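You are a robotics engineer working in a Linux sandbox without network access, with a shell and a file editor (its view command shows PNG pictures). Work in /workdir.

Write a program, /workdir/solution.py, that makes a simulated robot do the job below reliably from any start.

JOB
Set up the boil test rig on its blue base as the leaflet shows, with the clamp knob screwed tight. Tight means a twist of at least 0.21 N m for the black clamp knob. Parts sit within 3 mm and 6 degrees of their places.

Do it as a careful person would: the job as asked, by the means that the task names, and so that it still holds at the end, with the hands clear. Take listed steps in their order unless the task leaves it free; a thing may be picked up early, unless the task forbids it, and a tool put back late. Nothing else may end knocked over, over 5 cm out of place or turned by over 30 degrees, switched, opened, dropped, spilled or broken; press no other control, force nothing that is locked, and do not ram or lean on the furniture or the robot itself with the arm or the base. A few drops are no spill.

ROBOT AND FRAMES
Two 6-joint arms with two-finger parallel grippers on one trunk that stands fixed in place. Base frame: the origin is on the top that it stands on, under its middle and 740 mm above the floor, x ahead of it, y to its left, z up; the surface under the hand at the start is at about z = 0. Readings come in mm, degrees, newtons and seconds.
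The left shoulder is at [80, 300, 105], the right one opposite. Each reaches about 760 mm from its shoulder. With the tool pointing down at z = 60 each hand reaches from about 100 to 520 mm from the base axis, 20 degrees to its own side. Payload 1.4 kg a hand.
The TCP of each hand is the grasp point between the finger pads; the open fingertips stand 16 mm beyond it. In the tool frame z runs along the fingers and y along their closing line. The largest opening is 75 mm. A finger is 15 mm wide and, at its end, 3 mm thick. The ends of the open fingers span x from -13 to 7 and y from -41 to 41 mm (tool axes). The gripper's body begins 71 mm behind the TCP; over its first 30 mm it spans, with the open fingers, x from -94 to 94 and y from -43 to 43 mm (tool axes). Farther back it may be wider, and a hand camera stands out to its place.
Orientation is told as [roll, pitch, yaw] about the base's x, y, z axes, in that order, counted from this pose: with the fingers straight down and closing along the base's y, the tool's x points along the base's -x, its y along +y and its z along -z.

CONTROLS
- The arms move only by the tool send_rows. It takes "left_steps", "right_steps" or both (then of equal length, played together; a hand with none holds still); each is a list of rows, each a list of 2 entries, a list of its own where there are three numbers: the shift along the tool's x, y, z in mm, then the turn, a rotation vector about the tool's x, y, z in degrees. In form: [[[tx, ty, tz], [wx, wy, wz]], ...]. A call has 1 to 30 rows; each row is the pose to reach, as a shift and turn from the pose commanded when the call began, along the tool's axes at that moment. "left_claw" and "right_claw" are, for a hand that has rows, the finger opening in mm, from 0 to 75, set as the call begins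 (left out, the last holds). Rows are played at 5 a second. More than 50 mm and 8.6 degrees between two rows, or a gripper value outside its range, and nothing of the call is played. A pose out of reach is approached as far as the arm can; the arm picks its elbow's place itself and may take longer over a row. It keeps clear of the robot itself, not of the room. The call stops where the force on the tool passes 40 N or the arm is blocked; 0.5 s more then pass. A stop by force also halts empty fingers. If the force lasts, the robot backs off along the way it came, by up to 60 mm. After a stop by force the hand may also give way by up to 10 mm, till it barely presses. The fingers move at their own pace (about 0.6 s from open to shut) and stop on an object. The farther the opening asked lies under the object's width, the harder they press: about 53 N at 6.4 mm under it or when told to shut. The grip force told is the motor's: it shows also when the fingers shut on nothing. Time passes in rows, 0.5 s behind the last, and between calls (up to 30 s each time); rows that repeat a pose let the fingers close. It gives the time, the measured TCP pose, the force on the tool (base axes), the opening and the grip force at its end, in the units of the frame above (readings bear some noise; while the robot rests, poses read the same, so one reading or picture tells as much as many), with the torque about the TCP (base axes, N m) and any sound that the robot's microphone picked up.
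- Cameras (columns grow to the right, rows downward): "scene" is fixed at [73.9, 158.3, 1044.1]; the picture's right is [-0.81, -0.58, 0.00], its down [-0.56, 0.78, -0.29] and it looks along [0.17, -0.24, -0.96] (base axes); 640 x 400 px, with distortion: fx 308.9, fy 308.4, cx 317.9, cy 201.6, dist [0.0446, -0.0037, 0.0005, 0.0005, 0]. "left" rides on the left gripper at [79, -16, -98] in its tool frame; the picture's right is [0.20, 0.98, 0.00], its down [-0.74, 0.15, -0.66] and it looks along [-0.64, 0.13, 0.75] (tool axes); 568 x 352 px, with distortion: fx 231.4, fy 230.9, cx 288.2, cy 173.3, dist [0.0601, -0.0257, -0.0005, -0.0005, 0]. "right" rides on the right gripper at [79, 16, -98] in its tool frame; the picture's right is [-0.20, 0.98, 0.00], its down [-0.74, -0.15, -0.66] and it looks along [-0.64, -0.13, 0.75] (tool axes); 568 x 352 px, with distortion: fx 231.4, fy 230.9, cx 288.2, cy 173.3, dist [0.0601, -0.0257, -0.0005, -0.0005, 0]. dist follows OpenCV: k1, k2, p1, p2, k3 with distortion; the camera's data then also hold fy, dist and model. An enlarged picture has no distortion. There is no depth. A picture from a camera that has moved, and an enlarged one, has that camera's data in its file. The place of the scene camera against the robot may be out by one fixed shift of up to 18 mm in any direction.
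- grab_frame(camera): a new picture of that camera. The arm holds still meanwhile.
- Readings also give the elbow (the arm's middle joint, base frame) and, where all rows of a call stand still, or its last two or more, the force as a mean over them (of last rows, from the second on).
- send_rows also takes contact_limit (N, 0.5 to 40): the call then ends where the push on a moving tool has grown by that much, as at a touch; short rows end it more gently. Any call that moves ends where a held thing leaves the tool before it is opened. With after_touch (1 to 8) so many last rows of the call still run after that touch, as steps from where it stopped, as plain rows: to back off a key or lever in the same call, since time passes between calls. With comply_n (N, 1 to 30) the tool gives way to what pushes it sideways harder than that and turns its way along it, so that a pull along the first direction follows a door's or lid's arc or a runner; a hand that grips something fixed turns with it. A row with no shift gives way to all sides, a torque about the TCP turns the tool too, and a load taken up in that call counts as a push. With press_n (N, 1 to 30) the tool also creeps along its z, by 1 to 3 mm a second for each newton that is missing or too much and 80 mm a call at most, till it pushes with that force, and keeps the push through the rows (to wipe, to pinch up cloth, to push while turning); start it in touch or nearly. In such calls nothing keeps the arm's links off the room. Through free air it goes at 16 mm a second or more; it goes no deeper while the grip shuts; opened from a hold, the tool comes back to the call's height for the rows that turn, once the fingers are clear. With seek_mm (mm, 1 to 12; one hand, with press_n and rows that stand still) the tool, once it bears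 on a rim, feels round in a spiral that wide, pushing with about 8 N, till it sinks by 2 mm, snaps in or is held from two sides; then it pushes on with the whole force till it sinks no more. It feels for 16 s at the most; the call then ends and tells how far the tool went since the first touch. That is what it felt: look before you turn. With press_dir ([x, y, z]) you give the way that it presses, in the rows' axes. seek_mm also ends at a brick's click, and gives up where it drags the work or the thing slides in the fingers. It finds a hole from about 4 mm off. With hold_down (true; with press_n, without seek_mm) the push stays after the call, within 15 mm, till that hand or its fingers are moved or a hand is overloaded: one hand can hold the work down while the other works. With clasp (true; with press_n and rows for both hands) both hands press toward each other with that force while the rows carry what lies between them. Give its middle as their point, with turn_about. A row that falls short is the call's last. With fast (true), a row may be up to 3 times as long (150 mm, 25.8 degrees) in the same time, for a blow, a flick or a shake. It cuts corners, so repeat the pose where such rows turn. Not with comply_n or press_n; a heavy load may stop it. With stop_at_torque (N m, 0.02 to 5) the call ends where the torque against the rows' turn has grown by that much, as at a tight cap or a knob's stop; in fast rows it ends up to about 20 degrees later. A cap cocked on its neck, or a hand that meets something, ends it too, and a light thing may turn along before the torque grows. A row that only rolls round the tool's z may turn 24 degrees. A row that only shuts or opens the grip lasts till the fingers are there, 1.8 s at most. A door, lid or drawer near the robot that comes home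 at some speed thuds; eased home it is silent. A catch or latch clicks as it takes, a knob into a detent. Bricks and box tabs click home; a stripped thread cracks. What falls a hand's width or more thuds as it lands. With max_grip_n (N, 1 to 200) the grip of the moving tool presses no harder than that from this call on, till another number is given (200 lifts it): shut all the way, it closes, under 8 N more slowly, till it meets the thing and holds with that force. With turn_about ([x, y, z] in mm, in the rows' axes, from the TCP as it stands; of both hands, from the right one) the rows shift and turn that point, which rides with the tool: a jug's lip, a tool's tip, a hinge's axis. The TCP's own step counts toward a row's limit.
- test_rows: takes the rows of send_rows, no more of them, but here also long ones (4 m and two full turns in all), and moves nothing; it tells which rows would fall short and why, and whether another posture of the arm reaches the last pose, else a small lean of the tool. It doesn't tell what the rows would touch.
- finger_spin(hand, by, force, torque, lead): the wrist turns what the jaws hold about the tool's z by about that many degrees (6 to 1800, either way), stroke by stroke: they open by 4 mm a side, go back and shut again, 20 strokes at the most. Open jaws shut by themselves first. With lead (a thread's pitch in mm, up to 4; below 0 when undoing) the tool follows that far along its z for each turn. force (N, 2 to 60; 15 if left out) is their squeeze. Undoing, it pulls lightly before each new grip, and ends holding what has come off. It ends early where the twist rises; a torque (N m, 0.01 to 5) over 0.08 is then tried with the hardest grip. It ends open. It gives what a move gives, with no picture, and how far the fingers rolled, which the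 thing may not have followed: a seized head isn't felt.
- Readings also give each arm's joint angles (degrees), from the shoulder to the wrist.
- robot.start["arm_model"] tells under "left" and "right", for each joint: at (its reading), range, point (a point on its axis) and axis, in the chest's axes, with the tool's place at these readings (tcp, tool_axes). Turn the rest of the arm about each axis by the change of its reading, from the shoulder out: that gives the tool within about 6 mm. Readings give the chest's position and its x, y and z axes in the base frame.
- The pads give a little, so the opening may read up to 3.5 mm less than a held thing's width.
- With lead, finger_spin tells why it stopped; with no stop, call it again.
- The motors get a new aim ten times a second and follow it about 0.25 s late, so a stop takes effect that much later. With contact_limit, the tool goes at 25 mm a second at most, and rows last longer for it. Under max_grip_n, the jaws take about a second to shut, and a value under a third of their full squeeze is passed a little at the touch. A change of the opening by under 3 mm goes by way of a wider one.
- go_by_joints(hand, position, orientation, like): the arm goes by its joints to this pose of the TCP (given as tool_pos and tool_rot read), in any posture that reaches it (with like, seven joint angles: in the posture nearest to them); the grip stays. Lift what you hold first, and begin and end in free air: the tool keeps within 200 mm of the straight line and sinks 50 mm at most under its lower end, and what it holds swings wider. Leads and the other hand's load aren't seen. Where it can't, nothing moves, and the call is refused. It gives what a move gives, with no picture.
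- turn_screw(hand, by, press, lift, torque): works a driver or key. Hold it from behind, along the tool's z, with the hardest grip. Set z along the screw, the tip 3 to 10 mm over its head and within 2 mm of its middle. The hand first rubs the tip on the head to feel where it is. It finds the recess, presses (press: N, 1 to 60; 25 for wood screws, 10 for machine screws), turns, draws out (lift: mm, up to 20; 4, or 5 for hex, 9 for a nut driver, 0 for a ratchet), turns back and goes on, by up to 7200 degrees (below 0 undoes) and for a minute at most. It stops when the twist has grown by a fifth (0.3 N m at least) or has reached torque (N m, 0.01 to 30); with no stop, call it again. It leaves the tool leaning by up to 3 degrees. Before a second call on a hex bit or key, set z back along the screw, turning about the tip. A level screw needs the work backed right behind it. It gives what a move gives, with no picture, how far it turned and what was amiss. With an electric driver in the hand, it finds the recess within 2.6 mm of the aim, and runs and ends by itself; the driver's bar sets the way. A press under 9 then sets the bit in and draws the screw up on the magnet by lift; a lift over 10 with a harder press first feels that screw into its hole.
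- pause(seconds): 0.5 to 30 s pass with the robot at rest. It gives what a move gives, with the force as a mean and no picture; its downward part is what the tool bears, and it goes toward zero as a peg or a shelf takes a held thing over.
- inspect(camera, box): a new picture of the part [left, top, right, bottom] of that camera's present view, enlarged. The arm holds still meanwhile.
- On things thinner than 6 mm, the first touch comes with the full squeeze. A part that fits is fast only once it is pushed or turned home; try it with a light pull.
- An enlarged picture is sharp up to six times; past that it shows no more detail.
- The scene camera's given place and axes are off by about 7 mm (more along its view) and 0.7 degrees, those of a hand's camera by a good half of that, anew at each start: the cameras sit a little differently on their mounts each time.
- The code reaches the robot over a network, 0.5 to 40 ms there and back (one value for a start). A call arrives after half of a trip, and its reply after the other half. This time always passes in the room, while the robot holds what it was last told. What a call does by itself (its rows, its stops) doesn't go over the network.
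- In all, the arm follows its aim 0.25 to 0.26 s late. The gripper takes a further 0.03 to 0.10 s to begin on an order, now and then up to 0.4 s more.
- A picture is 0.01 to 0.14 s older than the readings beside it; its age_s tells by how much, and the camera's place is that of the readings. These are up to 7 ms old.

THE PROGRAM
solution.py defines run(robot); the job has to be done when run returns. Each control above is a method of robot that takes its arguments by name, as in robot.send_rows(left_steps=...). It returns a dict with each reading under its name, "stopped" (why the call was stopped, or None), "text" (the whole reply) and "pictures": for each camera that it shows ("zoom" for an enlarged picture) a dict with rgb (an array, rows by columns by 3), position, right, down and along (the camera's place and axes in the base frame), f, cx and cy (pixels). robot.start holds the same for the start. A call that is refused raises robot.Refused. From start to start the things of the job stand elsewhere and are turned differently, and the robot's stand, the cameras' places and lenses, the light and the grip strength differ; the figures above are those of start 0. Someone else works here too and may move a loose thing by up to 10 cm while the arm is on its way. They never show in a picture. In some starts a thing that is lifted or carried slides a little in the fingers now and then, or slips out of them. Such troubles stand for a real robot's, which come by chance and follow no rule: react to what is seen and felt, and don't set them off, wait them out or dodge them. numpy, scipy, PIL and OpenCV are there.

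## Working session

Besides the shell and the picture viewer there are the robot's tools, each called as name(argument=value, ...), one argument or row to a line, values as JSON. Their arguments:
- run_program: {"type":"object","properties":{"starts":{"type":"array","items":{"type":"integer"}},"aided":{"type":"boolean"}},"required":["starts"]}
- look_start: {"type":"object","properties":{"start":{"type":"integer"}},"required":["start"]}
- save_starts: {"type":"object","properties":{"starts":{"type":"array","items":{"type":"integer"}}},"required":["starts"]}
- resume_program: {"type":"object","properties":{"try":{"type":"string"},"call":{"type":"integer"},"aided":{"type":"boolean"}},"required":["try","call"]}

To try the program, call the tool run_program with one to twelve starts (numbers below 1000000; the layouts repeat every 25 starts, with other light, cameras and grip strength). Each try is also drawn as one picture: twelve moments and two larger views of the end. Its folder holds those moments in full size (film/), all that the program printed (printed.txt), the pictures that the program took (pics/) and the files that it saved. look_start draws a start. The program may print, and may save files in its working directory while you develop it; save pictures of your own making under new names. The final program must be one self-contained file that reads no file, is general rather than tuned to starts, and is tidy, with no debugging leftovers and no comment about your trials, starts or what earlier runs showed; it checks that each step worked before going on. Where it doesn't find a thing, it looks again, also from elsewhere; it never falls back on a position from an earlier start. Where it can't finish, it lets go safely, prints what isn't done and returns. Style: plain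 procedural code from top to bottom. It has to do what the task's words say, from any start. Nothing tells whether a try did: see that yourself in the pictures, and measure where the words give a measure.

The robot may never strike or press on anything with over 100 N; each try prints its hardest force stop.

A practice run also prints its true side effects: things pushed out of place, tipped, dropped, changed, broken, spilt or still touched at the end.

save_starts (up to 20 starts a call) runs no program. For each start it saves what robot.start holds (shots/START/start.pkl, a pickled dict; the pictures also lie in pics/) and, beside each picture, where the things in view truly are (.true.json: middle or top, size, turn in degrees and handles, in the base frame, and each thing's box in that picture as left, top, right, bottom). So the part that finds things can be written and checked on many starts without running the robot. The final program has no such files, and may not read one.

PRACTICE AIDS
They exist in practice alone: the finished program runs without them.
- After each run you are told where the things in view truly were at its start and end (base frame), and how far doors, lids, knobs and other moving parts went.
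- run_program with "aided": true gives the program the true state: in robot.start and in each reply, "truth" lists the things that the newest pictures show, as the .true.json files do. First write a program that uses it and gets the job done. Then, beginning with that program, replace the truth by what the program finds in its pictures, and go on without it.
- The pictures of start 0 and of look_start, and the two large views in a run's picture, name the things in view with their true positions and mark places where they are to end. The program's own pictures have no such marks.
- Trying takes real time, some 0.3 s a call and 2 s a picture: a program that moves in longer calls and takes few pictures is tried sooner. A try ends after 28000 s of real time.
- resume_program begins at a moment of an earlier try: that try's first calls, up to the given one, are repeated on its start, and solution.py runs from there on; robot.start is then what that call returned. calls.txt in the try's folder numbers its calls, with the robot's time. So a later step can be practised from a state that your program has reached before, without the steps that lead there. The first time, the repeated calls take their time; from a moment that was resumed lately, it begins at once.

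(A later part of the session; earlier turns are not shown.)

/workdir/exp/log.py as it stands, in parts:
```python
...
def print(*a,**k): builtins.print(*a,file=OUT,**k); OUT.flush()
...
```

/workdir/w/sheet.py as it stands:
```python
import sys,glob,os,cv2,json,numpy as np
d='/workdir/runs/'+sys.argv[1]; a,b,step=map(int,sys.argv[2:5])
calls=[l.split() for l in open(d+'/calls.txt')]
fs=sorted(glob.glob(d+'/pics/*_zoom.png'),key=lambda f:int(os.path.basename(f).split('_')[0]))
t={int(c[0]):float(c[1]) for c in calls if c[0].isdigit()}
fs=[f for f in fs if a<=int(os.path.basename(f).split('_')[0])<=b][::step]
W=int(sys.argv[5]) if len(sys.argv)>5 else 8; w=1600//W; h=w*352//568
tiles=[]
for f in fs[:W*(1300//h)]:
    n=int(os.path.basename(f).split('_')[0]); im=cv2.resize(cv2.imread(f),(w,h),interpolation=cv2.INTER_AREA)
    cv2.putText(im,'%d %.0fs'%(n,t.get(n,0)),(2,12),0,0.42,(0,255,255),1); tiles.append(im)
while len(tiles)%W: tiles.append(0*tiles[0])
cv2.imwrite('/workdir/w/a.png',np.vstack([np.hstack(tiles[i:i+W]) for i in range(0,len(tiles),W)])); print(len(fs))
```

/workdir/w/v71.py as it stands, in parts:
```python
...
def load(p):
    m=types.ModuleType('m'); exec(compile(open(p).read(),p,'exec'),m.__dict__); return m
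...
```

View /workdir/runs/042_start181/film.png

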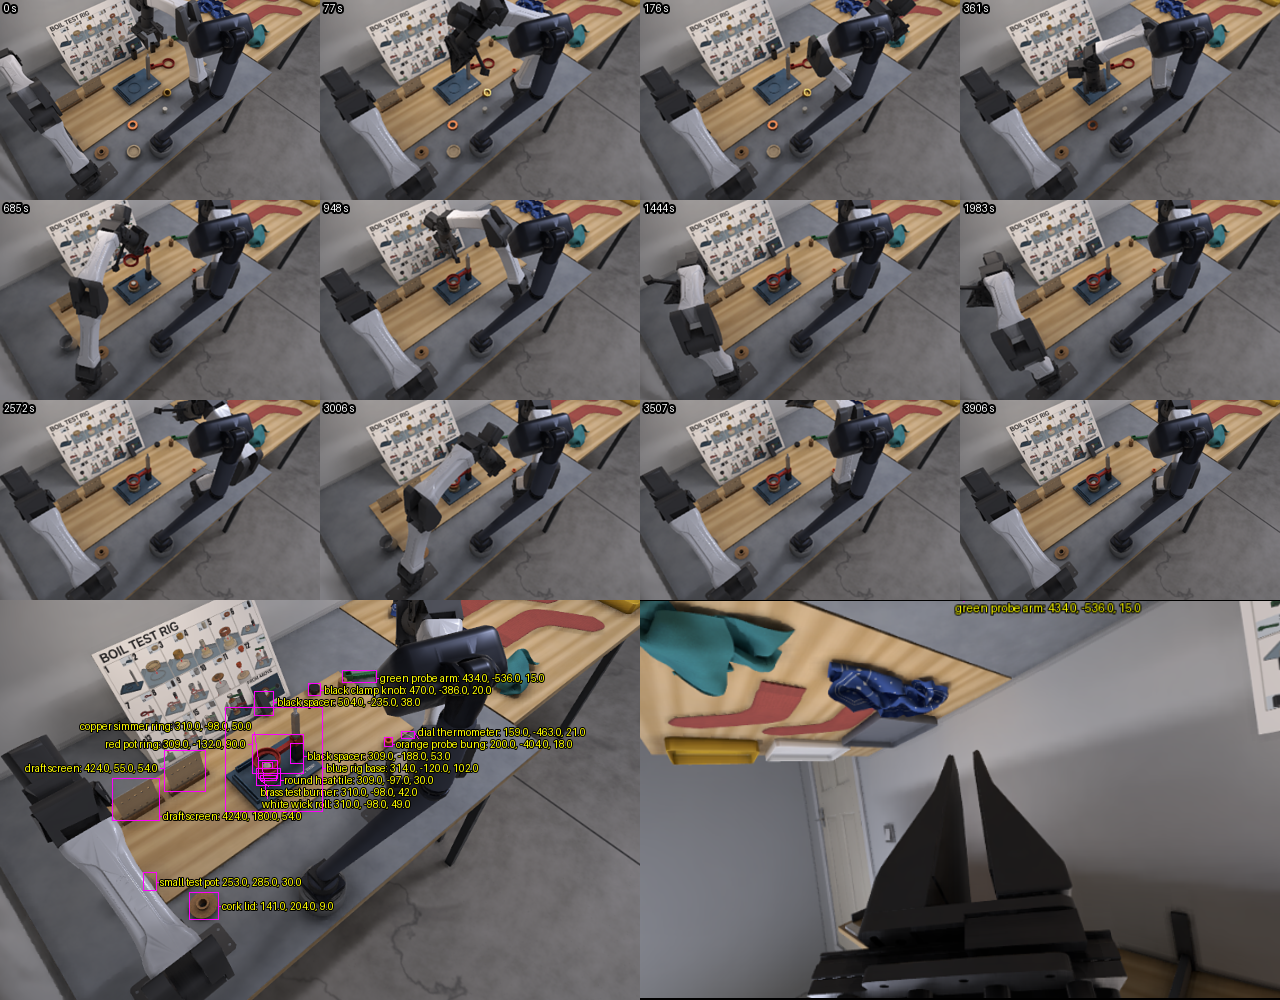

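View /workdir/runs/042_start195/film.png

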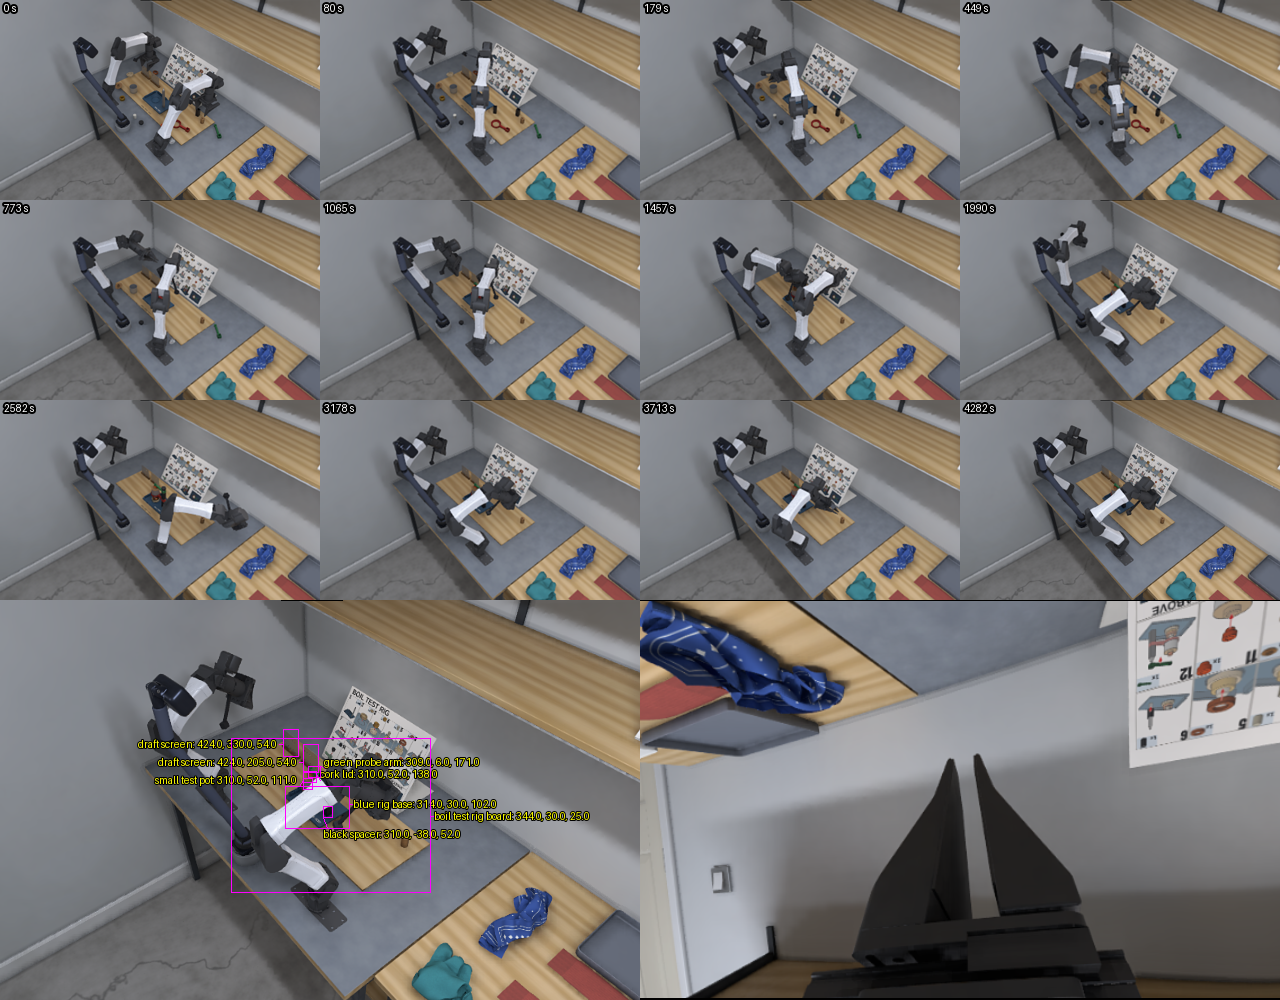

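```bash
cd /workdir && head -3 runs/042_start181/calls.txt; ls runs/042_start181/pics | head -5; awk '$2>480 && $2<1000' runs/042_start181/calls.txt | awk 'NR%25==1' | cut -c1-120; grep -n -i "left the tool\|thud\|stopped" runs/042_start195/calls.txt | head; cat src/g_view.py
```

```text
1 1.6 s send_rows
2 3.7 s send_rows
3 5.3 s send_rows
000_left.json
000_left.png
000_right.json
000_right.png
000_scene.json
345 480.5 s send_rows
370 497.9 s pause
395 527.7 s send_rows
420 552.9 s send_rows
445 570.1 s send_rows
470 593.2 s send_rows
495 633.0 s inspect
520 669.6 s pause
545 697.3 s pause
570 717.1 s send_rows
595 770.7 s inspect
620 799.7 s inspect
645 839.7 s inspect
670 892.2 s inspect
695 948.8 s inspect
720 986.2 s inspect


# ---------------------------------------------------------------- taking pictures

def camera_pose(arm, error, q):
    return true_tool(arm, error, q) @ arm.given_mount @ nudge(error[CAMERA_SEAT], np.zeros(3))


def look(job, arm, points=None):
    """A picture from this hand's camera, enlarged to the points if any are given."""
    if not job.at_rest:
        rest(job)
    q, size = read_joints(job, arm), arm.lens["size"]
    C = camera_pose(arm, arm.error, q)
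    middle, half = size / 2, size / 2
    if points is not None:
        flat = (project(arm.lens, apply(inverse(C), points)) - arm.lens["centre"]).clip(-size, size) / arm.lens["f"]
        stretch = 1 + arm.bulge * (flat ** 2).sum(1, keepdims=True).clip(0, 0.6)
        uv = flat * stretch * arm.lens["f"] + arm.lens["centre"]
        half = np.clip((np.ptp(uv, axis=0) / size).max(), 1 / 5.5, 1) * size / 2
        middle = np.clip((uv.min(0) + uv.max(0)) / 2, half, size - half)
    frame = [int(round(v)) for v in (*(middle - half), *(middle + half))]
    pic = picture_of(job.robot.inspect(camera=arm.hand, box=frame)["pictures"]["zoom"])
    return {**pic, "pose": C, "joints": q, "arm": arm, "grippers": grippers_of(job)}


def grippers_of(job):
    return [(gripper_mesh(opening_of(job, arm)), tool_pose(job, arm)) for arm in job.arms.values()]


def corners_around(centre, half):
    return np.array(centre) + np.array(half) * [(x, y, z) for x in (-1, 1) for y in (-1, 1) for z in (-1, 1)]


def outlooks(job, arm, middle):
    """Postures from all around that show the point beyond the fingertips, with the camera's pose in each."""
    least, most = (0, 3, 170, 0, -35, -32), (360, 70, 560, 360, 35, -3)
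    side, slant, distance, roll, u, v = job.dice.uniform(least, most, (30000, 6)).T
    R = spin(Z, side) @ spin(X, 180 - slant) @ spin(Z, roll)
    C = pose(middle - distance[:, None] * R[:, :, 2], R @ spin(X, v) @ spin(Y, u))
    T = C @ inverse(arm.given_mount)
    q = solve_joints(arm.foot, T)
    easy = (joint_room(q) > 9) & (np.abs(q[:, 4]) < 62) & (wrist_reach(q) > LEAST_WRIST_REACH + 45)
    keep = easy & (T[:, 2, 3] > 95) & (C[:, 0, 3] > 20)
    return q[keep], C[keep]


def in_the_open(lens, points):
    """Which points lie in the picture and clear of the nearly shut fingers?"""
    u, v = np.moveaxis(project(lens, points) - lens["centre"], -1, 0) / lens["f"]
    return in_frame(lens, points, 14) & ((v < -0.2) | (np.abs(u) > 0.3 + 0.75 * v))


def blocked(eye, points, blocks):
    """Which lines of sight from the eye to the points pass through a block, or close by it?"""
    hit, rays = np.zeros(len(points), bool), (points - eye).astype(np.float32).T
    for P, half, _ in blocks:
        start, ways = (eye - P[:3, 3]) @ P[:3, :3], P[:3, :3].T.astype(np.float32) @ rays + 1e-6
        a, b = ((side * (half + 2) - start).astype(np.float32)[:, None] / ways for side in (-1, 1))
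        hit |= np.maximum(np.minimum(a, b).max(0), 0) < np.minimum(np.maximum(a, b).min(0), 1)
    return hit


def best_views(job, arms, points, liking, without=None, keep_off=(), margin=MARGIN, checks=40):
    """Free postures that show the points, as (arm, posture), best first; liking rates postures and eyes."""
    rated = []
    for arm in arms:
        q, C = outlooks(job, arm, points.mean(0))
        if not len(q):
            continue
        shown = in_the_open(arm.lens, (points - C[:, None, :3, 3]) @ C[:, :3, :3]).mean(1)
        score = 6 * shown + liking(arm, q, C[:, :3, 3]) - sweep(q, posture(job, arm)) / 1500
        best = np.argsort(-score)[:600]
        other = other_arm(job, arm)
        idle = arm_blocks(other, other.home if len(arms) > 1 else posture(job, other), opening_of(job, other))
        stack = stacked([OVER_LOOSE_PARTS, *obstacles(job), *idle, *keep_off])
        room = arm_clearance(arm, q[best], hand_balls(arm, NARROW), stack, margin)
        for k in best[(room >= margin) & (room_of(arm, q[best]) > 3)][:checks]:
            hiding = obstacles(job, without) + idle + arm_blocks(arm, q[k])[4:]
            rated.append((score[k] - 6 * blocked(C[k, :3, 3], points, hiding).mean(), arm, q[k]))
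    return [(arm, q) for _, arm, q in sorted(rated, key=lambda entry: -entry[0])]


def take_view(job, views, clear_other=True):
    """Go to the first of the views that there is a way to; gives the arm."""
    for arm, q in views[:4]:
        try:
            if clear_other:
                go_home(job, other_arm(job, arm))
            if sweep(q, posture(job, arm)) > 20:
                travel(job, arm, q, NARROW)
            return arm
        except Trouble:
            continue
    raise Trouble("no place to look from")


def elevation(ways):
    return np.degrees(np.arcsin(unit(ways)[..., 2]))


def from_above(pic, middle, half, scale):
    """The level square around middle as the camera would see it looking straight down, at scale mm a pixel."""
    eye, steps = pic["pose"][:3, 3], np.arange(-int(half / scale), int(half / scale) + 1) * scale
    spots = middle + np.stack(np.meshgrid(steps, -steps, [0]), -1)[:, :, 0]
    seen = apply(inverse(pic["pose"]), spots)
    return {"tone": sample(pic["tone"], project(pic, seen)), "shown": in_frame(pic, seen, 1), "spots": spots,
            "scale": scale, "pose": pose(eye, np.diag([1.0, -1, -1])), "f": (eye - middle)[2] / scale,
            "centre": (eye - spots[0, 0])[:2] * [1, -1] / scale}


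def sights_of(job, pics, *without):
    """What fit_pose needs of pictures: also the things that may stand in the way."""
    blockers = [(thing.kind.shape, thing.pose) for thing in job.things if thing not in without]
    return [(pic, pic["pose"], blockers + pic["grippers"]) for pic in pics]


def slid(pic, T, middle, pixels):
    """The pose swung about the camera so that its middle moves by these pixels."""
    seen = apply(inverse(pic["pose"]) @ T, middle)
    swing = np.degrees(np.cross(unit(seen), unit(seen + np.append(pixels, 0) * seen[2] / pic["f"])))
    return turned(T, pic["pose"][:3, :3] @ swing, pic["pose"][:3, 3])


# ---------------------------------------------------------------- the blue base and calibration

BOARD_TOP = 9.0
# Straight ahead of the shoulder, pointing down, the fingertips lie within millimetres of their reading.
WORK_POSTURES = np.array([(0, 25, -16, 81, 0, 0), (0, -2, 30, 62, 0, 0)], float)


def fit_base(pics, T, pixels):
    """The base's pose near T as these pictures from one place show it."""
    sights = [(pic, pic["pose"], pic["grippers"]) for pic in pics]
    shifts = [best_shifts(pics[0], BASE, [inverse(pics[0]["pose"]) @ T], pixels, shrink)[0][1] for shrink in (2, 4)]
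    fits = [fit_pose(BASE.shape, slid(pics[0], T, BASE.middle, shift), sights[:1], held_by(15, 4), (14, 8, 4, 2.5), 500)
            for shift in shifts]
    best = max(fits, key=lambda fit: fit.share)
    fine = fit_pose(BENCH, best.pose, sights, held_by(15, 4), (6, 3.5, 2), 1200)
    return Record(pose=fine.pose, share=best.share, in_view=best.in_view, told=fine.told)


def spot_base(pic):
    """Look for a blue plate of the right size on a ground of another colour; gives the best fit."""
    top = from_above(pic, np.array([370, 0, BOARD_TOP + 14]), 620, 6.0)
    blue, shown = top["tone"][..., 2] - top["tone"][..., 0], top["shown"] & (np.abs(top["spots"][..., 0] - 370) < 330)
    blue[~shown] = np.median(blue[shown])
    u, v = np.meshgrid(np.arange(-150, 151, 6), np.arange(150, -151, -6))
    guesses = []
    for yaw in range(0, 180, 12):
        c, s = heading(yaw)[:2]
        out = np.maximum(np.abs(c * u + s * v) - 67, np.abs(c * v - s * u) - 100)
        inside, around = out < 0, (out > 0) & (out < 28)
        score = cv2.filter2D(blue, -1, (inside / inside.sum() - around / around.sum()).astype(np.float32))
        guesses.append((score.max(), *top["spots"].reshape(-1, 3)[score.argmax(), :2], yaw))
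    fits = [fit_base([pic], pose((x, y, BOARD_TOP), turn(Z * (yaw + flip))), 14)
            for _, x, y, yaw in sorted(guesses)[-3:] for flip in (0, 90, 180, 270)]
    return max(fits, key=lambda fit: fit.share * min(fit.in_view, 0.3))


def add_sighting(job, pic, T, told):
    """Keep where a picture showed the base, and work out anew the arms' errors and the base's place."""
    doubt = np.linalg.inv(told + held_by(20, 5)) + np.diag([0.5] * 3 + [0.12] * 3) ** 2
    pic["arm"].sightings.append((pic["joints"], inverse(pic["pose"]) @ T, np.linalg.cholesky(np.linalg.inv(doubt)).T))
    arms = [arm for arm in job.arms.values() if arm.sightings]
    data = [[np.array(column) for column in zip(*arm.sightings)] for arm in arms]
    middle = BENCH["middle"]

    def misses(x):
        base, seen_off, usual_off = pose((*x[:2], BOARD_TOP), turn(Z * x[2])), [], []
        for arm, error, (q, seen, weight) in zip(arms, x[3:].reshape(len(arms), -1), data):
            off = inverse(camera_pose(arm, error, q) @ seen) @ base
            nudges = np.hstack([apply(off, middle) - middle, rotvec_of(off[:, :3, :3])])
            seen_off.append((weight @ nudges[..., None])[..., 0])
            tips_off = true_tool(arm, error, WORK_POSTURES) - chain(FOOT[arm.hand], WORK_POSTURES)[-1]
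            usual_off += [(error - USUAL_ERROR) / ERROR_SPREAD, tips_off[:, :3, 3].ravel() / 4]
        return np.concatenate([np.vstack(seen_off).ravel()] + usual_off)

    x = np.concatenate([job.base.pose[:2, 3], [bearing(job.base.pose[:3, 0])], *(arm.error for arm in arms)])
    count = sum(len(arm.sightings) for arm in arms)
    for round_number in range(5):
        miss = misses(x)
        slopes = np.column_stack([misses(x + 0.01 * step) - miss for step in np.eye(len(x))]) / 0.01
        weight = np.ones(len(miss))
        if round_number > 1:
            weight[:6 * count] = np.repeat(1 / np.sqrt(1 + (miss[:6 * count].reshape(-1, 6) ** 2).mean(1) / 2), 6)
        x -= np.linalg.lstsq(slopes * weight[:, None], miss * weight, rcond=None)[0]
    job.bench = job.base.pose = pose((*x[:2], BOARD_TOP), turn(Z * x[2]))
    for arm, error in zip(arms, x[3:].reshape(len(arms), -1)):
        arm.error = error


def find_base(job):
    """Look over the bench from high up, from one place after another, till most of the blue base shows."""
    for x, y in 2 * [(320, 0), (320, -250), (320, 250), (200, 0), (450, 0)]:
        points = corners_around((x, y, 0), (130, 280, 0))

        def liking(arm, q, eyes):
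            lowest = np.minimum(eyes[:, 2], chain(arm.foot, q)[-1][:, 2, 3])
            return elevation(eyes - points.mean(0)) / 30 - (lowest < 320) * 9 - (eyes[:, 0] > 330) * 9

        for _ in range(3):
            arm = take_view(job, best_views(job, list(job.arms.values()), points, liking, margin=40))
            fit = spot_base(look(job, arm))
            if fit.share < 0.56:
                break
            if fit.in_view > 0.7:
                job.bench = pose((*fit.pose[:2, 3], BOARD_TOP), turn(Z * bearing(fit.pose[:3, 0])))
                job.base = new_thing(job, BASE, job.bench)
                return arm
            points = corners_around(fit.pose[:3, 3] + 40 * Z, (80, 110, 40))
    raise Trouble("the blue base was not found")


def calibrate(job, arm, wanted=7):
    """See the base from postures as unlike as can be, first from safely high up."""
    for _ in range(2 * wanted):
        known = len(arm.sightings)
        if known >= wanted:
            return
        points = apply(job.base.pose,
                       [(x, y, 5) for x in (-75, 75) for y in (-108, 108)] + [(*POST, 100), (*POST, 180)])

        def liking(_, q, eyes):
            ways, tips = eyes - points[:4].mean(0), chain(arm.foot, q)[-1][:, :3, 3]
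            unlike = [np.linalg.norm((q - seen) / (25, 25, 25, 25, 35, 70), axis=1) for seen in arm.visited]
            fresh, off_range = np.minimum(np.min(unlike or [0], 0), 3), np.abs(np.linalg.norm(ways, axis=1) - 330)
            low, far = tips[:, 2] < (300 if known < 2 else 170), tips[:, 0] > job.base.pose[0, 3] + 110
            return fresh * 0.6 - off_range / 250 - (elevation(ways) < 32) * 3 - (low | far | (wrist_reach(q) < 160)) * 9

        take_view(job, best_views(job, [arm], points, liking, job.base, margin=40 if known < 2 else 22, checks=6))
        arm.visited.append(posture(job, arm))
        rest(job, 2.0 if known < 3 else 0.5)
        pics = [look(job, arm, points.mean(0) + (1.6 if known < 2 else 1.15) * (points - points.mean(0))),
                look(job, arm)]
        fit = fit_base(pics, job.base.pose, pics[0]["f"] * (0.22 if known < 2 else 0.05))
        if fit.share > 0.56:
            add_sighting(job, pics[0], fit.pose, fit.told)
            job.wide_views += pics[1:] if known >= 2 else []
    if len(arm.sightings) < 4:
        raise Trouble(f"the {arm.hand} camera could not be calibrated")


def find_leaflet(job):
    """Try the sheet's outline all along the back of the board; unless it is found, all that strip is avoided.

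    The frame printed on it can pass for its lower edge, so it is taken to stand no farther back than it can.
    """
    sights, level = sights_of(job, job.wide_views), held_by((15, 15, 1), (0.3, 0.3, 2))
    starts = [job.base.pose @ pose((200, y, -BOARD_TOP)) for y in range(-300, 301, 20)]
    best = max((fit_pose(LEAFLET.shape, T, sights, level, (16, 8, 3), 120) for T in starts),
               key=lambda fit: fit.evidence)
    if best.share > 0.48:
        x, y, _ = (inverse(job.bench) @ best.pose)[:3, 3]
        job.leaflet = new_thing(job, LEAFLET, job.bench @ pose((min(x, 203), y, -BOARD_TOP)))


def new_thing(job, kind, T, belief=0.0):
    job.things.append(Record(kind=kind, pose=T, belief=belief, held=False, seated=kind in (BASE, LEAFLET)))
    return job.things[-1]


def new_arm(robot, hand, side):
    shot, aim = robot.start["pictures"][hand], joint_reading(hand, robot.start)
    axes = Rotation.from_matrix(np.column_stack([shot["right"], shot["down"], shot["along"]])).as_matrix()
    arm = Record(hand=hand, foot=FOOT[hand], home=np.array([side * 5.0, -36, 12, 66, 0, 0]),
                 given_mount=inverse(chain(FOOT[hand], aim)[-1]) @ pose(shot["position"], axes),
                 lens={key: picture_of(shot)[key] for key in ("f", "centre", "size")}, bulge=shot["dist"][0],
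                 error=USUAL_ERROR.copy(), sightings=[], visited=[], rig=None,
                 aim=aim, way=np.zeros(6), slack=np.zeros(6), meant=None, barred=[],
                 load=None, hold=None, grip_width=0.0, held_width=0.0, tries_left=0)
    fingers, palm = hand_balls(arm, WIDEST)
    arm.hull = np.vstack([fingers[::3], palm[:-9], palm[-1] - [0, 0, 0, 6]]).astype(np.float32)
    return arm


def new_job(robot):
    return Record(robot=robot, reading=robot.start, at_rest=True, stopped=None, dice=np.random.default_rng(0),
                  arms={hand: new_arm(robot, hand, side) for hand, side in zip(HANDS, (1, -1))},
                  things=[], base=None, bench=None, leaflet=None, wide_views=[], mounted=[], tight=False,
                  last_place=None, stops=[], route=None, setbacks=0, leeway=1.0, watched_from=np.zeros(3))


def park_arms(job):
    """Turn the arms' homes away from the rig."""
    for arm in job.arms.values():
        side = np.sign(arm.foot[1, 3])
        arm.home[0] = side * np.interp(side * job.base.pose[1, 3], (-60, 180), (0, 50))


def raise_hands(job):
    """Lean each arm back from where it stands, which lifts its hand, and then fold it."""
    for arm in job.arms.values():
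        q = posture(job, arm)
        play(job, arm, paced(arm, np.linspace(q, q - [0, 22, 0, 0, 0, 0], 80), 40, 7))
        go_home(job, arm)
```

```bash
cd /workdir && python w/sheet.py 042_start181 565 640 1 6; cp w/a.png w/b.png; awk '$2>1400 && $2<1700' runs/042_start195/calls.txt | awk 'NR%8==1' | tr '\n' ';' | cut -c1-1200; sed -n 1,175p src/d_parts.py
```

```text
26
1130 1400.3 s send_rows;1138 1409.3 s send_rows;1146 1421.8 s send_rows;1154 1430.6 s inspect;1162 1442.7 s send_rows;1170 1453.0 s inspect;1178 1463.5 s send_rows;1186 1475.1 s inspect;1194 1484.5 s send_rows;1202 1497.6 s inspect;1210 1505.7 s send_rows;1218 1520.1 s pause;1226 1526.4 s send_rows;1234 1540.8 s send_rows;1242 1550.3 s send_rows;1250 1562.7 s send_rows;1258 1574.8 s send_rows;1266 1587.0 s send_rows;1274 1598.7 s send_rows;1282 1610.5 s send_rows;1290 1619.3 s inspect;1298 1631.4 s send_rows;1306 1641.8 s inspect;1314 1652.5 s send_rows;1322 1663.4 s pause;1330 1669.0 s send_rows;1338 1684.6 s pause;


# ---------------------------------------------------------------- the parts
# Each kind has a mesh to see it by, blocks to keep clear of, and grips as (point, turn, width, merit).

def block(centre, half, corner=0.0, R=np.eye(3)):
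    return pose(centre, R), np.array(half, float), corner


def box(low, high):
    return block(np.add(low, high) / 2, np.subtract(high, low) / 2)


def drum(radius, bottom, top, at=(0, 0)):
    return block([*at, (bottom + top) / 2], [radius, radius, (top - bottom) / 2], radius)


def moved(T, blocks):
    return [(T @ P, half, corner) for P, half, corner in blocks]


def grips(width, heights, along=(0,), headings=(0,), merit=0.0):
    """The first height holds best; each one after it is a little worse."""
    return [(np.array([x, 0.0, z]), turn(Z * h), width, merit - 0.5 * i)
            for i, z in enumerate(heights) for x in along for h in headings]


def by_ends(length, at=(0, 0, 0)):
    return [(np.array(at, float), turn(X * side), length, -4.0) for side in (90, -90)]


def skin_of(shape, spacing):
    """Points along a shape's sharp edges, about that far apart."""
    a, b = shape["V"][shape["ends"][shape["fold"]]].transpose(1, 0, 2)
    points = np.vstack([np.linspace(u, v, 2 + int(2 * norm(u - v) / spacing)) for u, v in zip(a, b)])
    return points[np.unique(np.floor(points / spacing), axis=0, return_index=True)[1]]


def kind(name, solids, blocks=(), holds=(), turns=1, flips=False, rests=(0,)):
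    """turns: how often it maps on itself about its axis (24 when round); rests: the tilts that it can lie at."""
    shape = {**mesh(*solids), "round": turns == ROUND}
    same = pose(R=spin(Z, np.arange(turns) * 360.0 / turns))
    periods = [360 / (1 + flips) if tilt % 180 else 1 if turns == ROUND else 360 / turns for tilt in rests]
    lies = [spin(Z, np.arange(0, period, 7.5)) @ turn(X * tilt) for tilt, period in zip(rests, periods)]
    star = np.vstack([np.eye(3), -np.eye(3)])
    core = np.vstack([np.zeros((0, 3))] + [apply(P, 0.6 * half * star) for P, half, _ in blocks])
    return Record(name=name, solids=solids, shape=shape, blocks=list(blocks), grips=list(holds), rests=rests,
                  lies=np.vstack(lies), same=np.concatenate([same, same @ pose(R=turn(Y * 180))]) if flips else same,
                  middle=shape["middle"], radius=shape["radius"], foot=Z * shape["V"][:, 2].min(),
                  skin=skin_of(shape, 7.0), core=core, outlines={}, holds={})


def sleeve(half):
    profile = [(9.3, -half), (11.5, -half), (11.5, half), (9.3, half), (7.6, half - 1.8), (7.6, 1.8 - half)]
    return square(profile, closed=True)


def slot(at, across):
    profile = [(47.2, 1.8, 14), (50.1, 4.85, 14), (50.1, 4.85, 28), (49, 2.7, 28), (47.2, 1.8, 26)]
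    return prism([(b, a, z) if across else (a, b, z) for a, b, z in profile], at, closed=True)


ROUND = 24
STOVE, POST, BACK_SLOT, SIDE_SLOT = (-5, 22), (-5, -68), (55, 22), (-5, 88)

BASE_SOLIDS = [
    prism([(67 - back, 100 - back, z)
           for back, z in ((1.4, 4.3), (0.4, 4.7), (0, 5.7), (0, 12.5), (0.4, 13.5), (1.4, 13.9))]),
    lathe([(29.2, 14), (31.5, 14), (31.5, 17.5), (30.2, 17.5), (29.2, 16.5)], STOVE, closed=True),
    square([(7, 14), (7, 166.3), (4.5, 171.5)], POST), lathe([(3.7, 171.5), (3.7, 185), (2.7, 186)], POST, sides=16),
    slot(SIDE_SLOT, False), slot(BACK_SLOT, True)]
BASE = kind("blue base", BASE_SOLIDS,
            [box((-67, -100, 0), (67, 100, 14)), drum(32, 14, 18, STOVE), box((-12, -75, 14), (2, -61, 171)),
             drum(4, 171, 186, POST), box((-55, 83, 14), (45, 93, 28)), box((50, -28, 14), (60, 72, 28))])
BENCH = mesh(*BASE_SOLIDS, prism([(150, 380, -9), (150, 380, 0)], (30, 0)))
TILE = kind("heat tile", [lathe([(26.5, -7), (28, -5.4), (28, 7), (21.9, 7), (20.9, 0.5)])],
            [drum(28, -7, 7)], grips(56, (3, 4.5, 6, 7.5)) + grips(56, (-2, -4.5), merit=-4), ROUND, rests=(0, 180))
BURNER = kind("burner", [lathe([(19, -11), (20, -10), (20, 9.1), (19, 11), (13.05, 11), (11.8, 9), (11.8, -8)])],
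              [drum(20, -11, 11)], grips(40, (3, 5, 7, 9)) + by_ends(22), ROUND, rests=(0, 90, 180))
WICK = kind("wick", [lathe([(10, -15), (11, -14), (11, 14), (10, 15)])],
            [drum(11, -15, 15)], grips(22, (8, 10.5, 12, 13.5)) + by_ends(30), ROUND, True, (0, 90))
SIMMER = kind("simmer ring",
              [lathe([(21.5, -6), (23, -6), (23, 5), (22, 6), (13.1, 6), (13.1, 2), (21.5, 2)], closed=True)],
              [drum(23, -6, 6)], grips(46, (1.5, 3, 4.5, 6)) + grips(46, (-2, -4.5), merit=-4), ROUND, rests=(0, 180))
SPACER = kind("spacer", [sleeve(29.5)], [block((0, 0, 0), (11.5, 11.5, 29.5))],
              grips(23, (19, 23, 26)) + by_ends(59), 4, True, (0, 90))
POT_RING = kind("pot ring", [
    sleeve(10), prism([(23.5, 6, -10), (23.5, 6, 2)], (34.9, 0)),
    lathe([(21.5, -10), (33, -10), (33, 2), (30.5, 2), (29.5, 1), (29.5, -7.5), (21.5, -7.5)], (90, 0), closed=True)],
    [block((0, 0, 0), (11.5, 11.5, 10)), box((11, -6, -10), (58, 6, 2)), drum(33, -10, 2, (90, 0))],
    grips(23, (2, 5, -3), headings=(0, 180)) + grips(12, (-2, 0.5), (22, 34), (0, 180), -0.5)
    + grips(66, (-1.5,), (90,), range(0, 360, 30), -3), rests=(0, 180))
POT = kind("pot", [lathe([(26, -25), (28, -23), (28, 25), (26.5, 25), (26.5, -23)])],
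           [drum(28, -25, 25)], grips(56, (14, 18)) + by_ends(50), ROUND, rests=(0, 90, 180))
LID = kind("lid", [lathe([(23.5, -8.5), (25, -3), (29, -3), (29, 0), (13, 0), (13, 8.5),
                          (9, 8.5), (7.5, 7), (7.5, -8.5)], closed=True)],
           [drum(25, -8.5, -3), drum(29, -3, 0), drum(13, 0, 8.5)],
           grips(26, (6, 7.5, 9, 10.5)) + grips(58, (-1.5, 1, -4), merit=-4), ROUND, rests=(0, 180))
BUNG = kind("bung",
            [lathe([(6.8, -8.5), (7.4, -0.4), (11, -0.4), (11, 8.5), (6.3, 8.5), (3.9, 4), (3.9, -8.5)], closed=True)],
            [drum(7.4, -8.5, -0.4), drum(11, -0.4, 8.5)],
            grips(22, (4, 6, 7.5, 9, 10.5)) + grips(22, (2, 0.5), merit=-1), ROUND, rests=(0, 63, 90, 180))
PROBE_ARM = kind("probe arm", [
    sleeve(10), prism([(35.8, 5.9, -10), (35.8, 5.9, 1.6)], (47.2, 0)),
    lathe([(3, -10), (8.9, -10), (8.9, 2), (5.3, 2), (3, -2)], (90, 0), closed=True, sides=24)],
    [block((0, 0, 0), (11.5, 11.5, 10)), box((11, -6, -10), (82, 6, 2)), drum(9, -10, 2, (90, 0))],
    grips(23, (2, 5, -3), headings=(0, 180)) + grips(12, (-2, 0.5), (24, 40), (0, 180), -0.5)
    + grips(18, (-1.5,), (90,), range(0, 360, 30), -3) + by_ends(12, (30, 0, -4)), rests=(0, 90, 180, 270))
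KNOB = kind("knob", [lathe([(4.3, 0), (4.3, -11), (9.6, -11), (9.6, -3), (15.7, -3), (15.7, 10), (14.9, 11)])],
            [drum(10, -11, -3), drum(16, -3, 11)], grips(32, (4, 6, 8)), ROUND, rests=(0, 53, 90, 180))
THERMOMETER = kind("thermometer", [lathe([(0.5, -44), (1.6, -39), (1.6, 32), (21, 32), (21, 43.5)])],
                   [drum(2, -44, 32), drum(21, 32, 44)],
                   grips(42, (38, 40)) + grips(42, (35, 33.5), merit=-4), ROUND, rests=(90, 76, 180))
SCREEN = kind("draft screen", [prism([(43, 1, -45), (46, 1, -42), (46, 1, 42), (43, 1, 45)])],
              [block((0, 0, 0), (46, 1, 45))],
              grips(2, (33, 38)) + grips(2, (33, 38), (-20, 20), merit=-0.7)
              + grips(2, (33, 38), (-36, 36), merit=-2), 2)
LEAFLET = kind("leaflet", [placed(pose(R=turn(Y * 27)), prism([(0.5, 210, 0), (0.5, 210, 297)]))],
               [block((68, 0, 132), (5, 212, 152), R=turn(Y * 27)), box((0, -212, 0), (193, 212, 12))])

FLAT = (TILE, SIMMER, LID, POT_RING, PROBE_ARM)
LEAFLET_ROOM = block((260, 0, 132), (8, 600, 150), R=turn(Y * 27))

# The bench's fixed furniture, from the point on the board under the middle of the blue base.
BOARD = box((-120, -380, -9), (180, 380, 0))
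FURNITURE = [box((102, 122, 0), (120, 228, 15)), box((102, 247, 0), (120, 353, 15)), drum(15, 0, 43, (110, -330)),
             box((405, -1500, 0), (900, 1500, 900)), box((-900, 605, 0), (900, 900, 900)),
             box((-900, -1500, 650), (900, 1500, 900))]

HOLDERS = [pose((111, y, 45), turn(Z * 90)) for y in (175, 300)]


def step(part, onto, at, entry, yaw=0, drop=0):
    """A part, what takes it, and where; entry is how far it goes in, drop how far it may slide home by itself."""
    return Record(kind=part, onto=onto, seat=pose(at, turn(Z * yaw)), entry=entry, drop=drop, cost=0.0)


def slanted(upright, angle):
    """A screen's step with the screen tipped in its plane; let go with a corner in the slot, it swings home."""
    side = np.sign(angle)
    tipped = shifted(turned(np.eye(4), Y * angle, (43 * side, 0, -45)),
                     -side * np.interp(abs(angle), (8, 29), (0.8, 6.1)) * X)
    return Record(**{**vars(upright), "seat": upright.seat @ tipped, "place": upright.place @ tipped,
                     "cost": 3 + abs(angle) / 3})


LEAFLET_STEPS = [
    step(TILE, BASE, (*STOVE, 21), 4),
    step(BURNER, TILE, (0, 0, 11.5), 7),
    step(WICK, BURNER, (0, 0, 8), 18),
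    step(SIMMER, BURNER, (0, 0, 9), 13),
    step(SPACER, BASE, (*POST, 43.5), 158, drop=40),
    step(POT_RING, BASE, (*POST, 83), 99, yaw=90, drop=20),
    step(SPACER, BASE, (*POST, 122.5), 79),
    step(POT, POT_RING, (90, 0, 17.5), 10),
    step(LID, POT, (0, 0, 28), 6),
    step(BUNG, LID, (0, 0, 8.9), 8),
    step(PROBE_ARM, BASE, (*POST, 162), 20, yaw=90),
    step(KNOB, BASE, (*POST, 191), 7),
    step(THERMOMETER, PROBE_ARM, (90, 0, -30), 76),
    step(SCREEN, BASE, (*BACK_SLOT, 59), 14, yaw=90),
    step(SCREEN, BASE, (*SIDE_SLOT, 59), 14)]

PLACES = {BASE: np.eye(4)}
for each in LEAFLET_STEPS:
    each.place = PLACES[each.kind] = PLACES[each.onto] @ each.seat
    each.upright = each
    each.slanted = [slanted(each, side * angle) for angle in (8, 15, 22, 29) for side in (1, -1) if each.kind is SCREEN]

# Colours against the grey table, on the log scale: brightness, red less green, green less blue.
COLOURS = {TILE: (0.34, 0.13, 0.24), BURNER: (-0.15, 0.29, 0.67), WICK: (0.5, 0.06, 0.12), SIMMER: (0.08, 0.47, 0.44),
           SPACER: (-0.7, 0.05, 0.1), POT_RING: (-0.55, 0.78, 0.18), POT: (-0.1, 0.04, 0.05), LID: (0.0, 0.27, 0.35),
           BUNG: (-0.15, 0.65, 0.46), PROBE_ARM: (-0.38, -0.44, 0.41), KNOB: (-0.45, 0.03, 0.04),
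           THERMOMETER: (-0.1, 0.08, 0.1)}
GROUND_COLOURS = np.array([(0, 0, 0), (0.18, 0.19, 0.27), (-0.19, -0.16, -0.17)])
```

View /workdir/w/b.png

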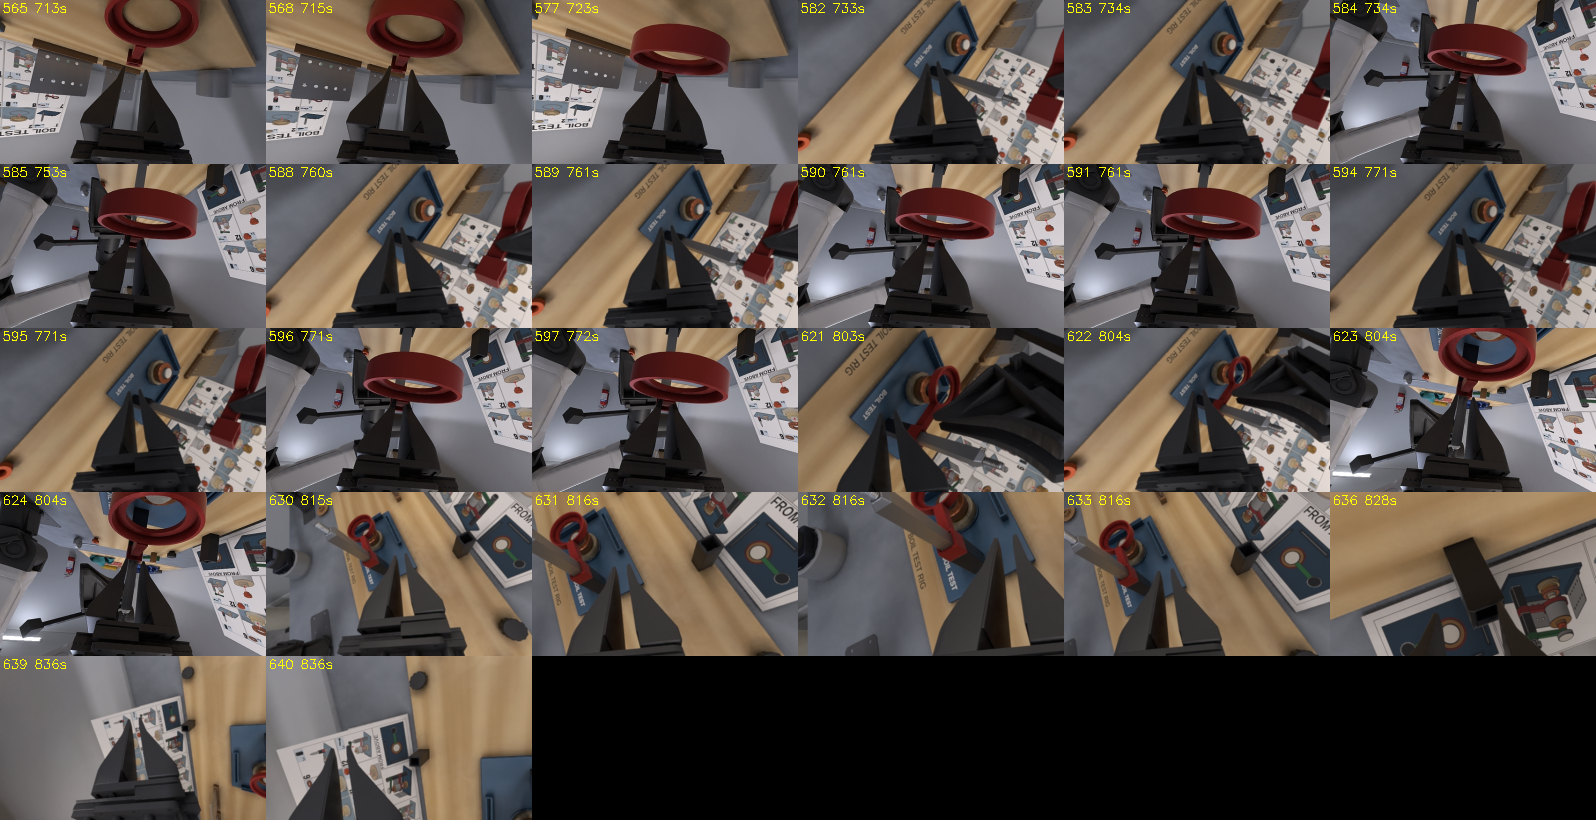

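```bash
cd /workdir && cat > w/at.py <<'E'
# crops around a base-frame point in all pictures of a run that show it: at.py RUN x y z call_a call_b [half_mm] [step]
import sys,glob,os,cv2,json,numpy as np
d='/workdir/runs/'+sys.argv[1]; P=np.array(list(map(float,sys.argv[2:5]))); a,b=map(int,sys.argv[5:7]); half=float(sys.argv[7]) if len(sys.argv)>7 else 70; step=int(sys.argv[8]) if len(sys.argv)>8 else 1
t={int(c[0]):float(c[1]) for c in (l.split() for l in open(d+'/calls.txt')) if c[0].isdigit()}
fs=sorted(glob.glob(d+'/pics/*_zoom.png'),key=lambda f:int(os.path.basename(f).split('_')[0])); tiles=[]; last=-99
for f in fs:
    n=int(os.path.basename(f).split('_')[0])
    if not a<=n<=b or n-last<step: continue
    j=json.load(open(f[:-3]+'json')); v=P-np.array(j['position']); c=np.array([v@j['right'],v@j['down'],v@j['along']])
    if c[2]<40: continue
    im=cv2.imread(f); u=c[:2]/c[2]*j['f']+[j['cx'],j['cy']]; r=half/c[2]*j['f']
    if not(0<u[0]<im.shape[1] and 0<u[1]<im.shape[0]) or r<25: continue
    M=np.array([[100/r,0,100-100/r*u[0]],[0,100/r,100-100/r*u[1]]]); im=cv2.warpAffine(im,M,(200,200),flags=cv2.INTER_CUBIC); im=(255*(im/255.)**.75).astype(np.uint8)
    cv2.putText(im,'%d %.0fs'%(n,t.get(n,0)),(2,12),0,0.42,(0,255,255),1); tiles.append(im); last=n
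print(len(tiles)); tiles=tiles[:48]
while len(tiles)%8: tiles.append(0*tiles[0])
cv2.imwrite('/workdir/w/a.png',np.vstack([np.hstack(tiles[i:i+8]) for i in range(0,len(tiles),8)]))
E
python w/at.py 042_start181 490 -232 39 0 720 70 9; cp w/a.png w/b.png; python w/sheet.py 042_start195 1296 1400 1 8
```

```text
38
24
```

View /workdir/w/b.png

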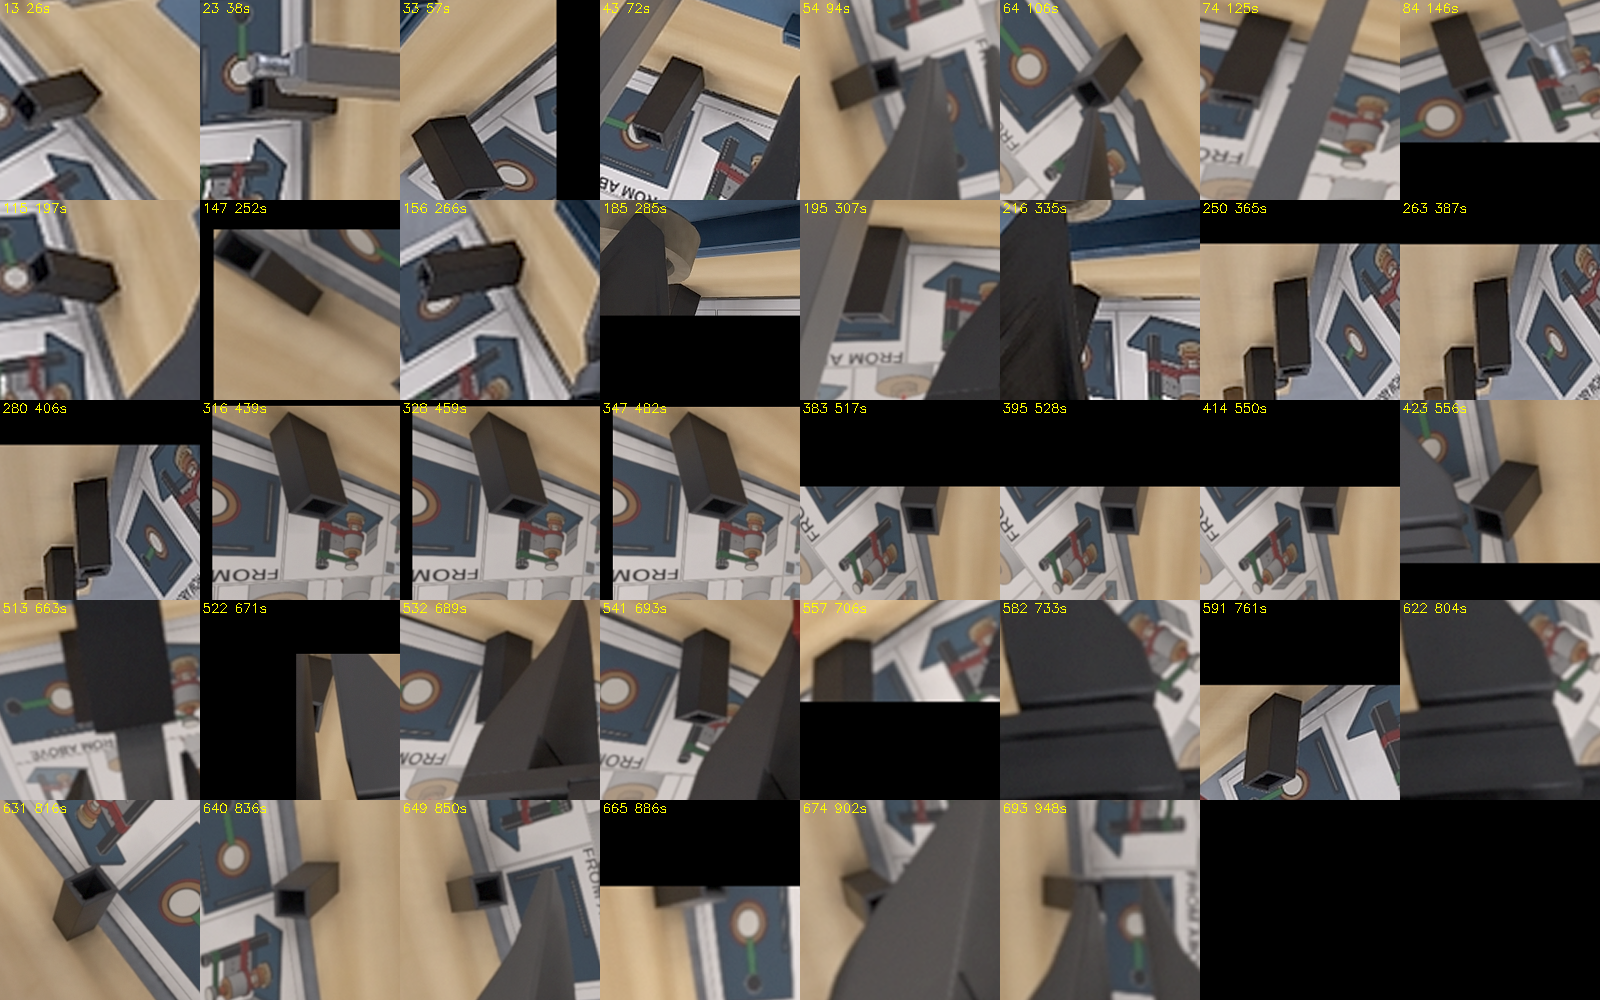

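View /workdir/w/a.png

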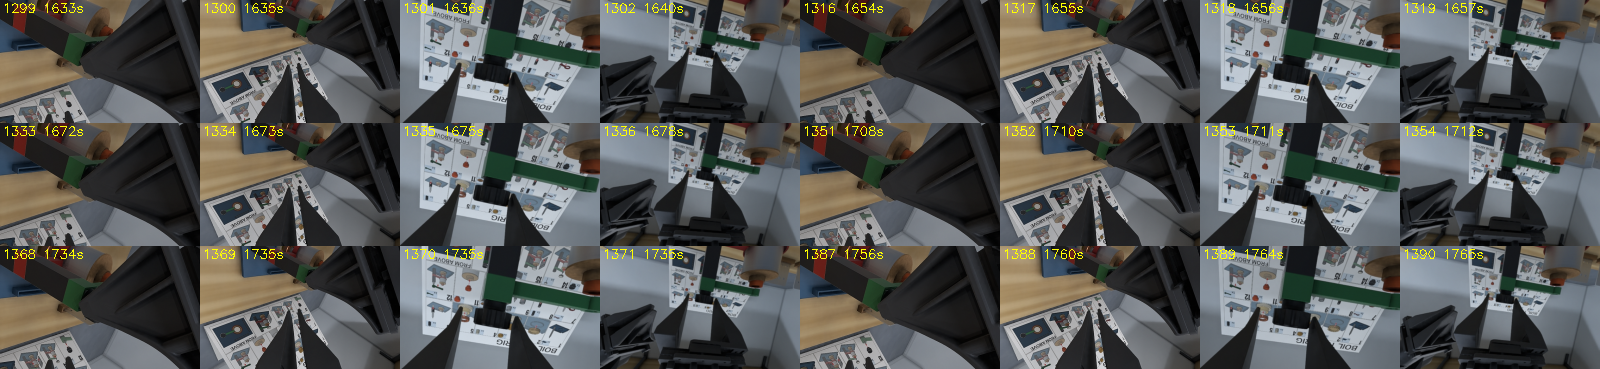

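```bash
cd /workdir && python w/at.py 042_start181 495 -232 39 630 1500 70 3; cp w/a.png w/b.png; python w/sheet.py 042_start195 1400 1560 1 8; awk '$1>=628 && $1<=720' runs/042_start181/calls.txt | awk '{printf "%s:%s:%s ",$1,$2,substr($4,1,4)}'
```

```text
78
67
628:809.6:insp 629:809.8:insp 630:815.0:send 631:816.0:paus 632:816.0:insp 633:816.2:insp 634:822.7:send 635:826.7:send 636:827.7:paus 637:827.7:insp 638:832.1:send 639:835.5:send 640:836.2:go_b 641:837.2:paus 642:837.2:insp 643:837.5:insp 644:838.8:insp 645:839.7:insp 646:840.1:insp 647:844.4:send 648:848.7:send 649:849.7:paus 650:849.7:insp 651:849.9:insp 652:855.5:send 653:860.1:send 654:861.1:paus 655:861.1:insp 656:868.1:send 657:869.2:paus 658:869.2:insp 659:874.7:send 660:878.9:send 661:879.9:paus 662:879.9:insp 663:880.1:insp 664:881.4:insp 665:886.4:send 666:890.0:send 667:891.0:paus 668:891.0:insp 669:891.2:insp 670:892.2:insp 671:896.8:send 672:897.8:paus 673:897.8:insp 674:902.5:send 675:906.2:send 676:907.2:paus 677:907.2:insp 678:907.4:insp 679:908.5:insp 680:909.0:insp 681:909.8:insp 682:915.6:send 683:916.6:paus 684:916.6:insp 685:920.6:send 686:924.9:send 687:925.9:paus 688:926.0:insp 689:926.1:insp 690:927.3:insp 691:927.9:insp 692:928.7:insp 693:947.8:send 694:948.8:paus 695:948.8:insp 696:955.0:send 697:956.0:paus 698:956.0:insp 699:956.2:insp 700:957.1:insp 701:960.3:send 702:961.3:paus 703:961.3:insp 704:961.6:insp 705:965.1:send 706:966.1:paus 707:966.2:insp 708:966.4:insp 709:967.1:insp 710:971.7:send 711:972.5:go_b 712:973.5:paus 713:973.5:insp 714:973.6:insp 715:974.2:insp 716:974.9:insp 717:981.5:send 718:985.2:send 719:986.2:paus 720:986.2:insp 
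```

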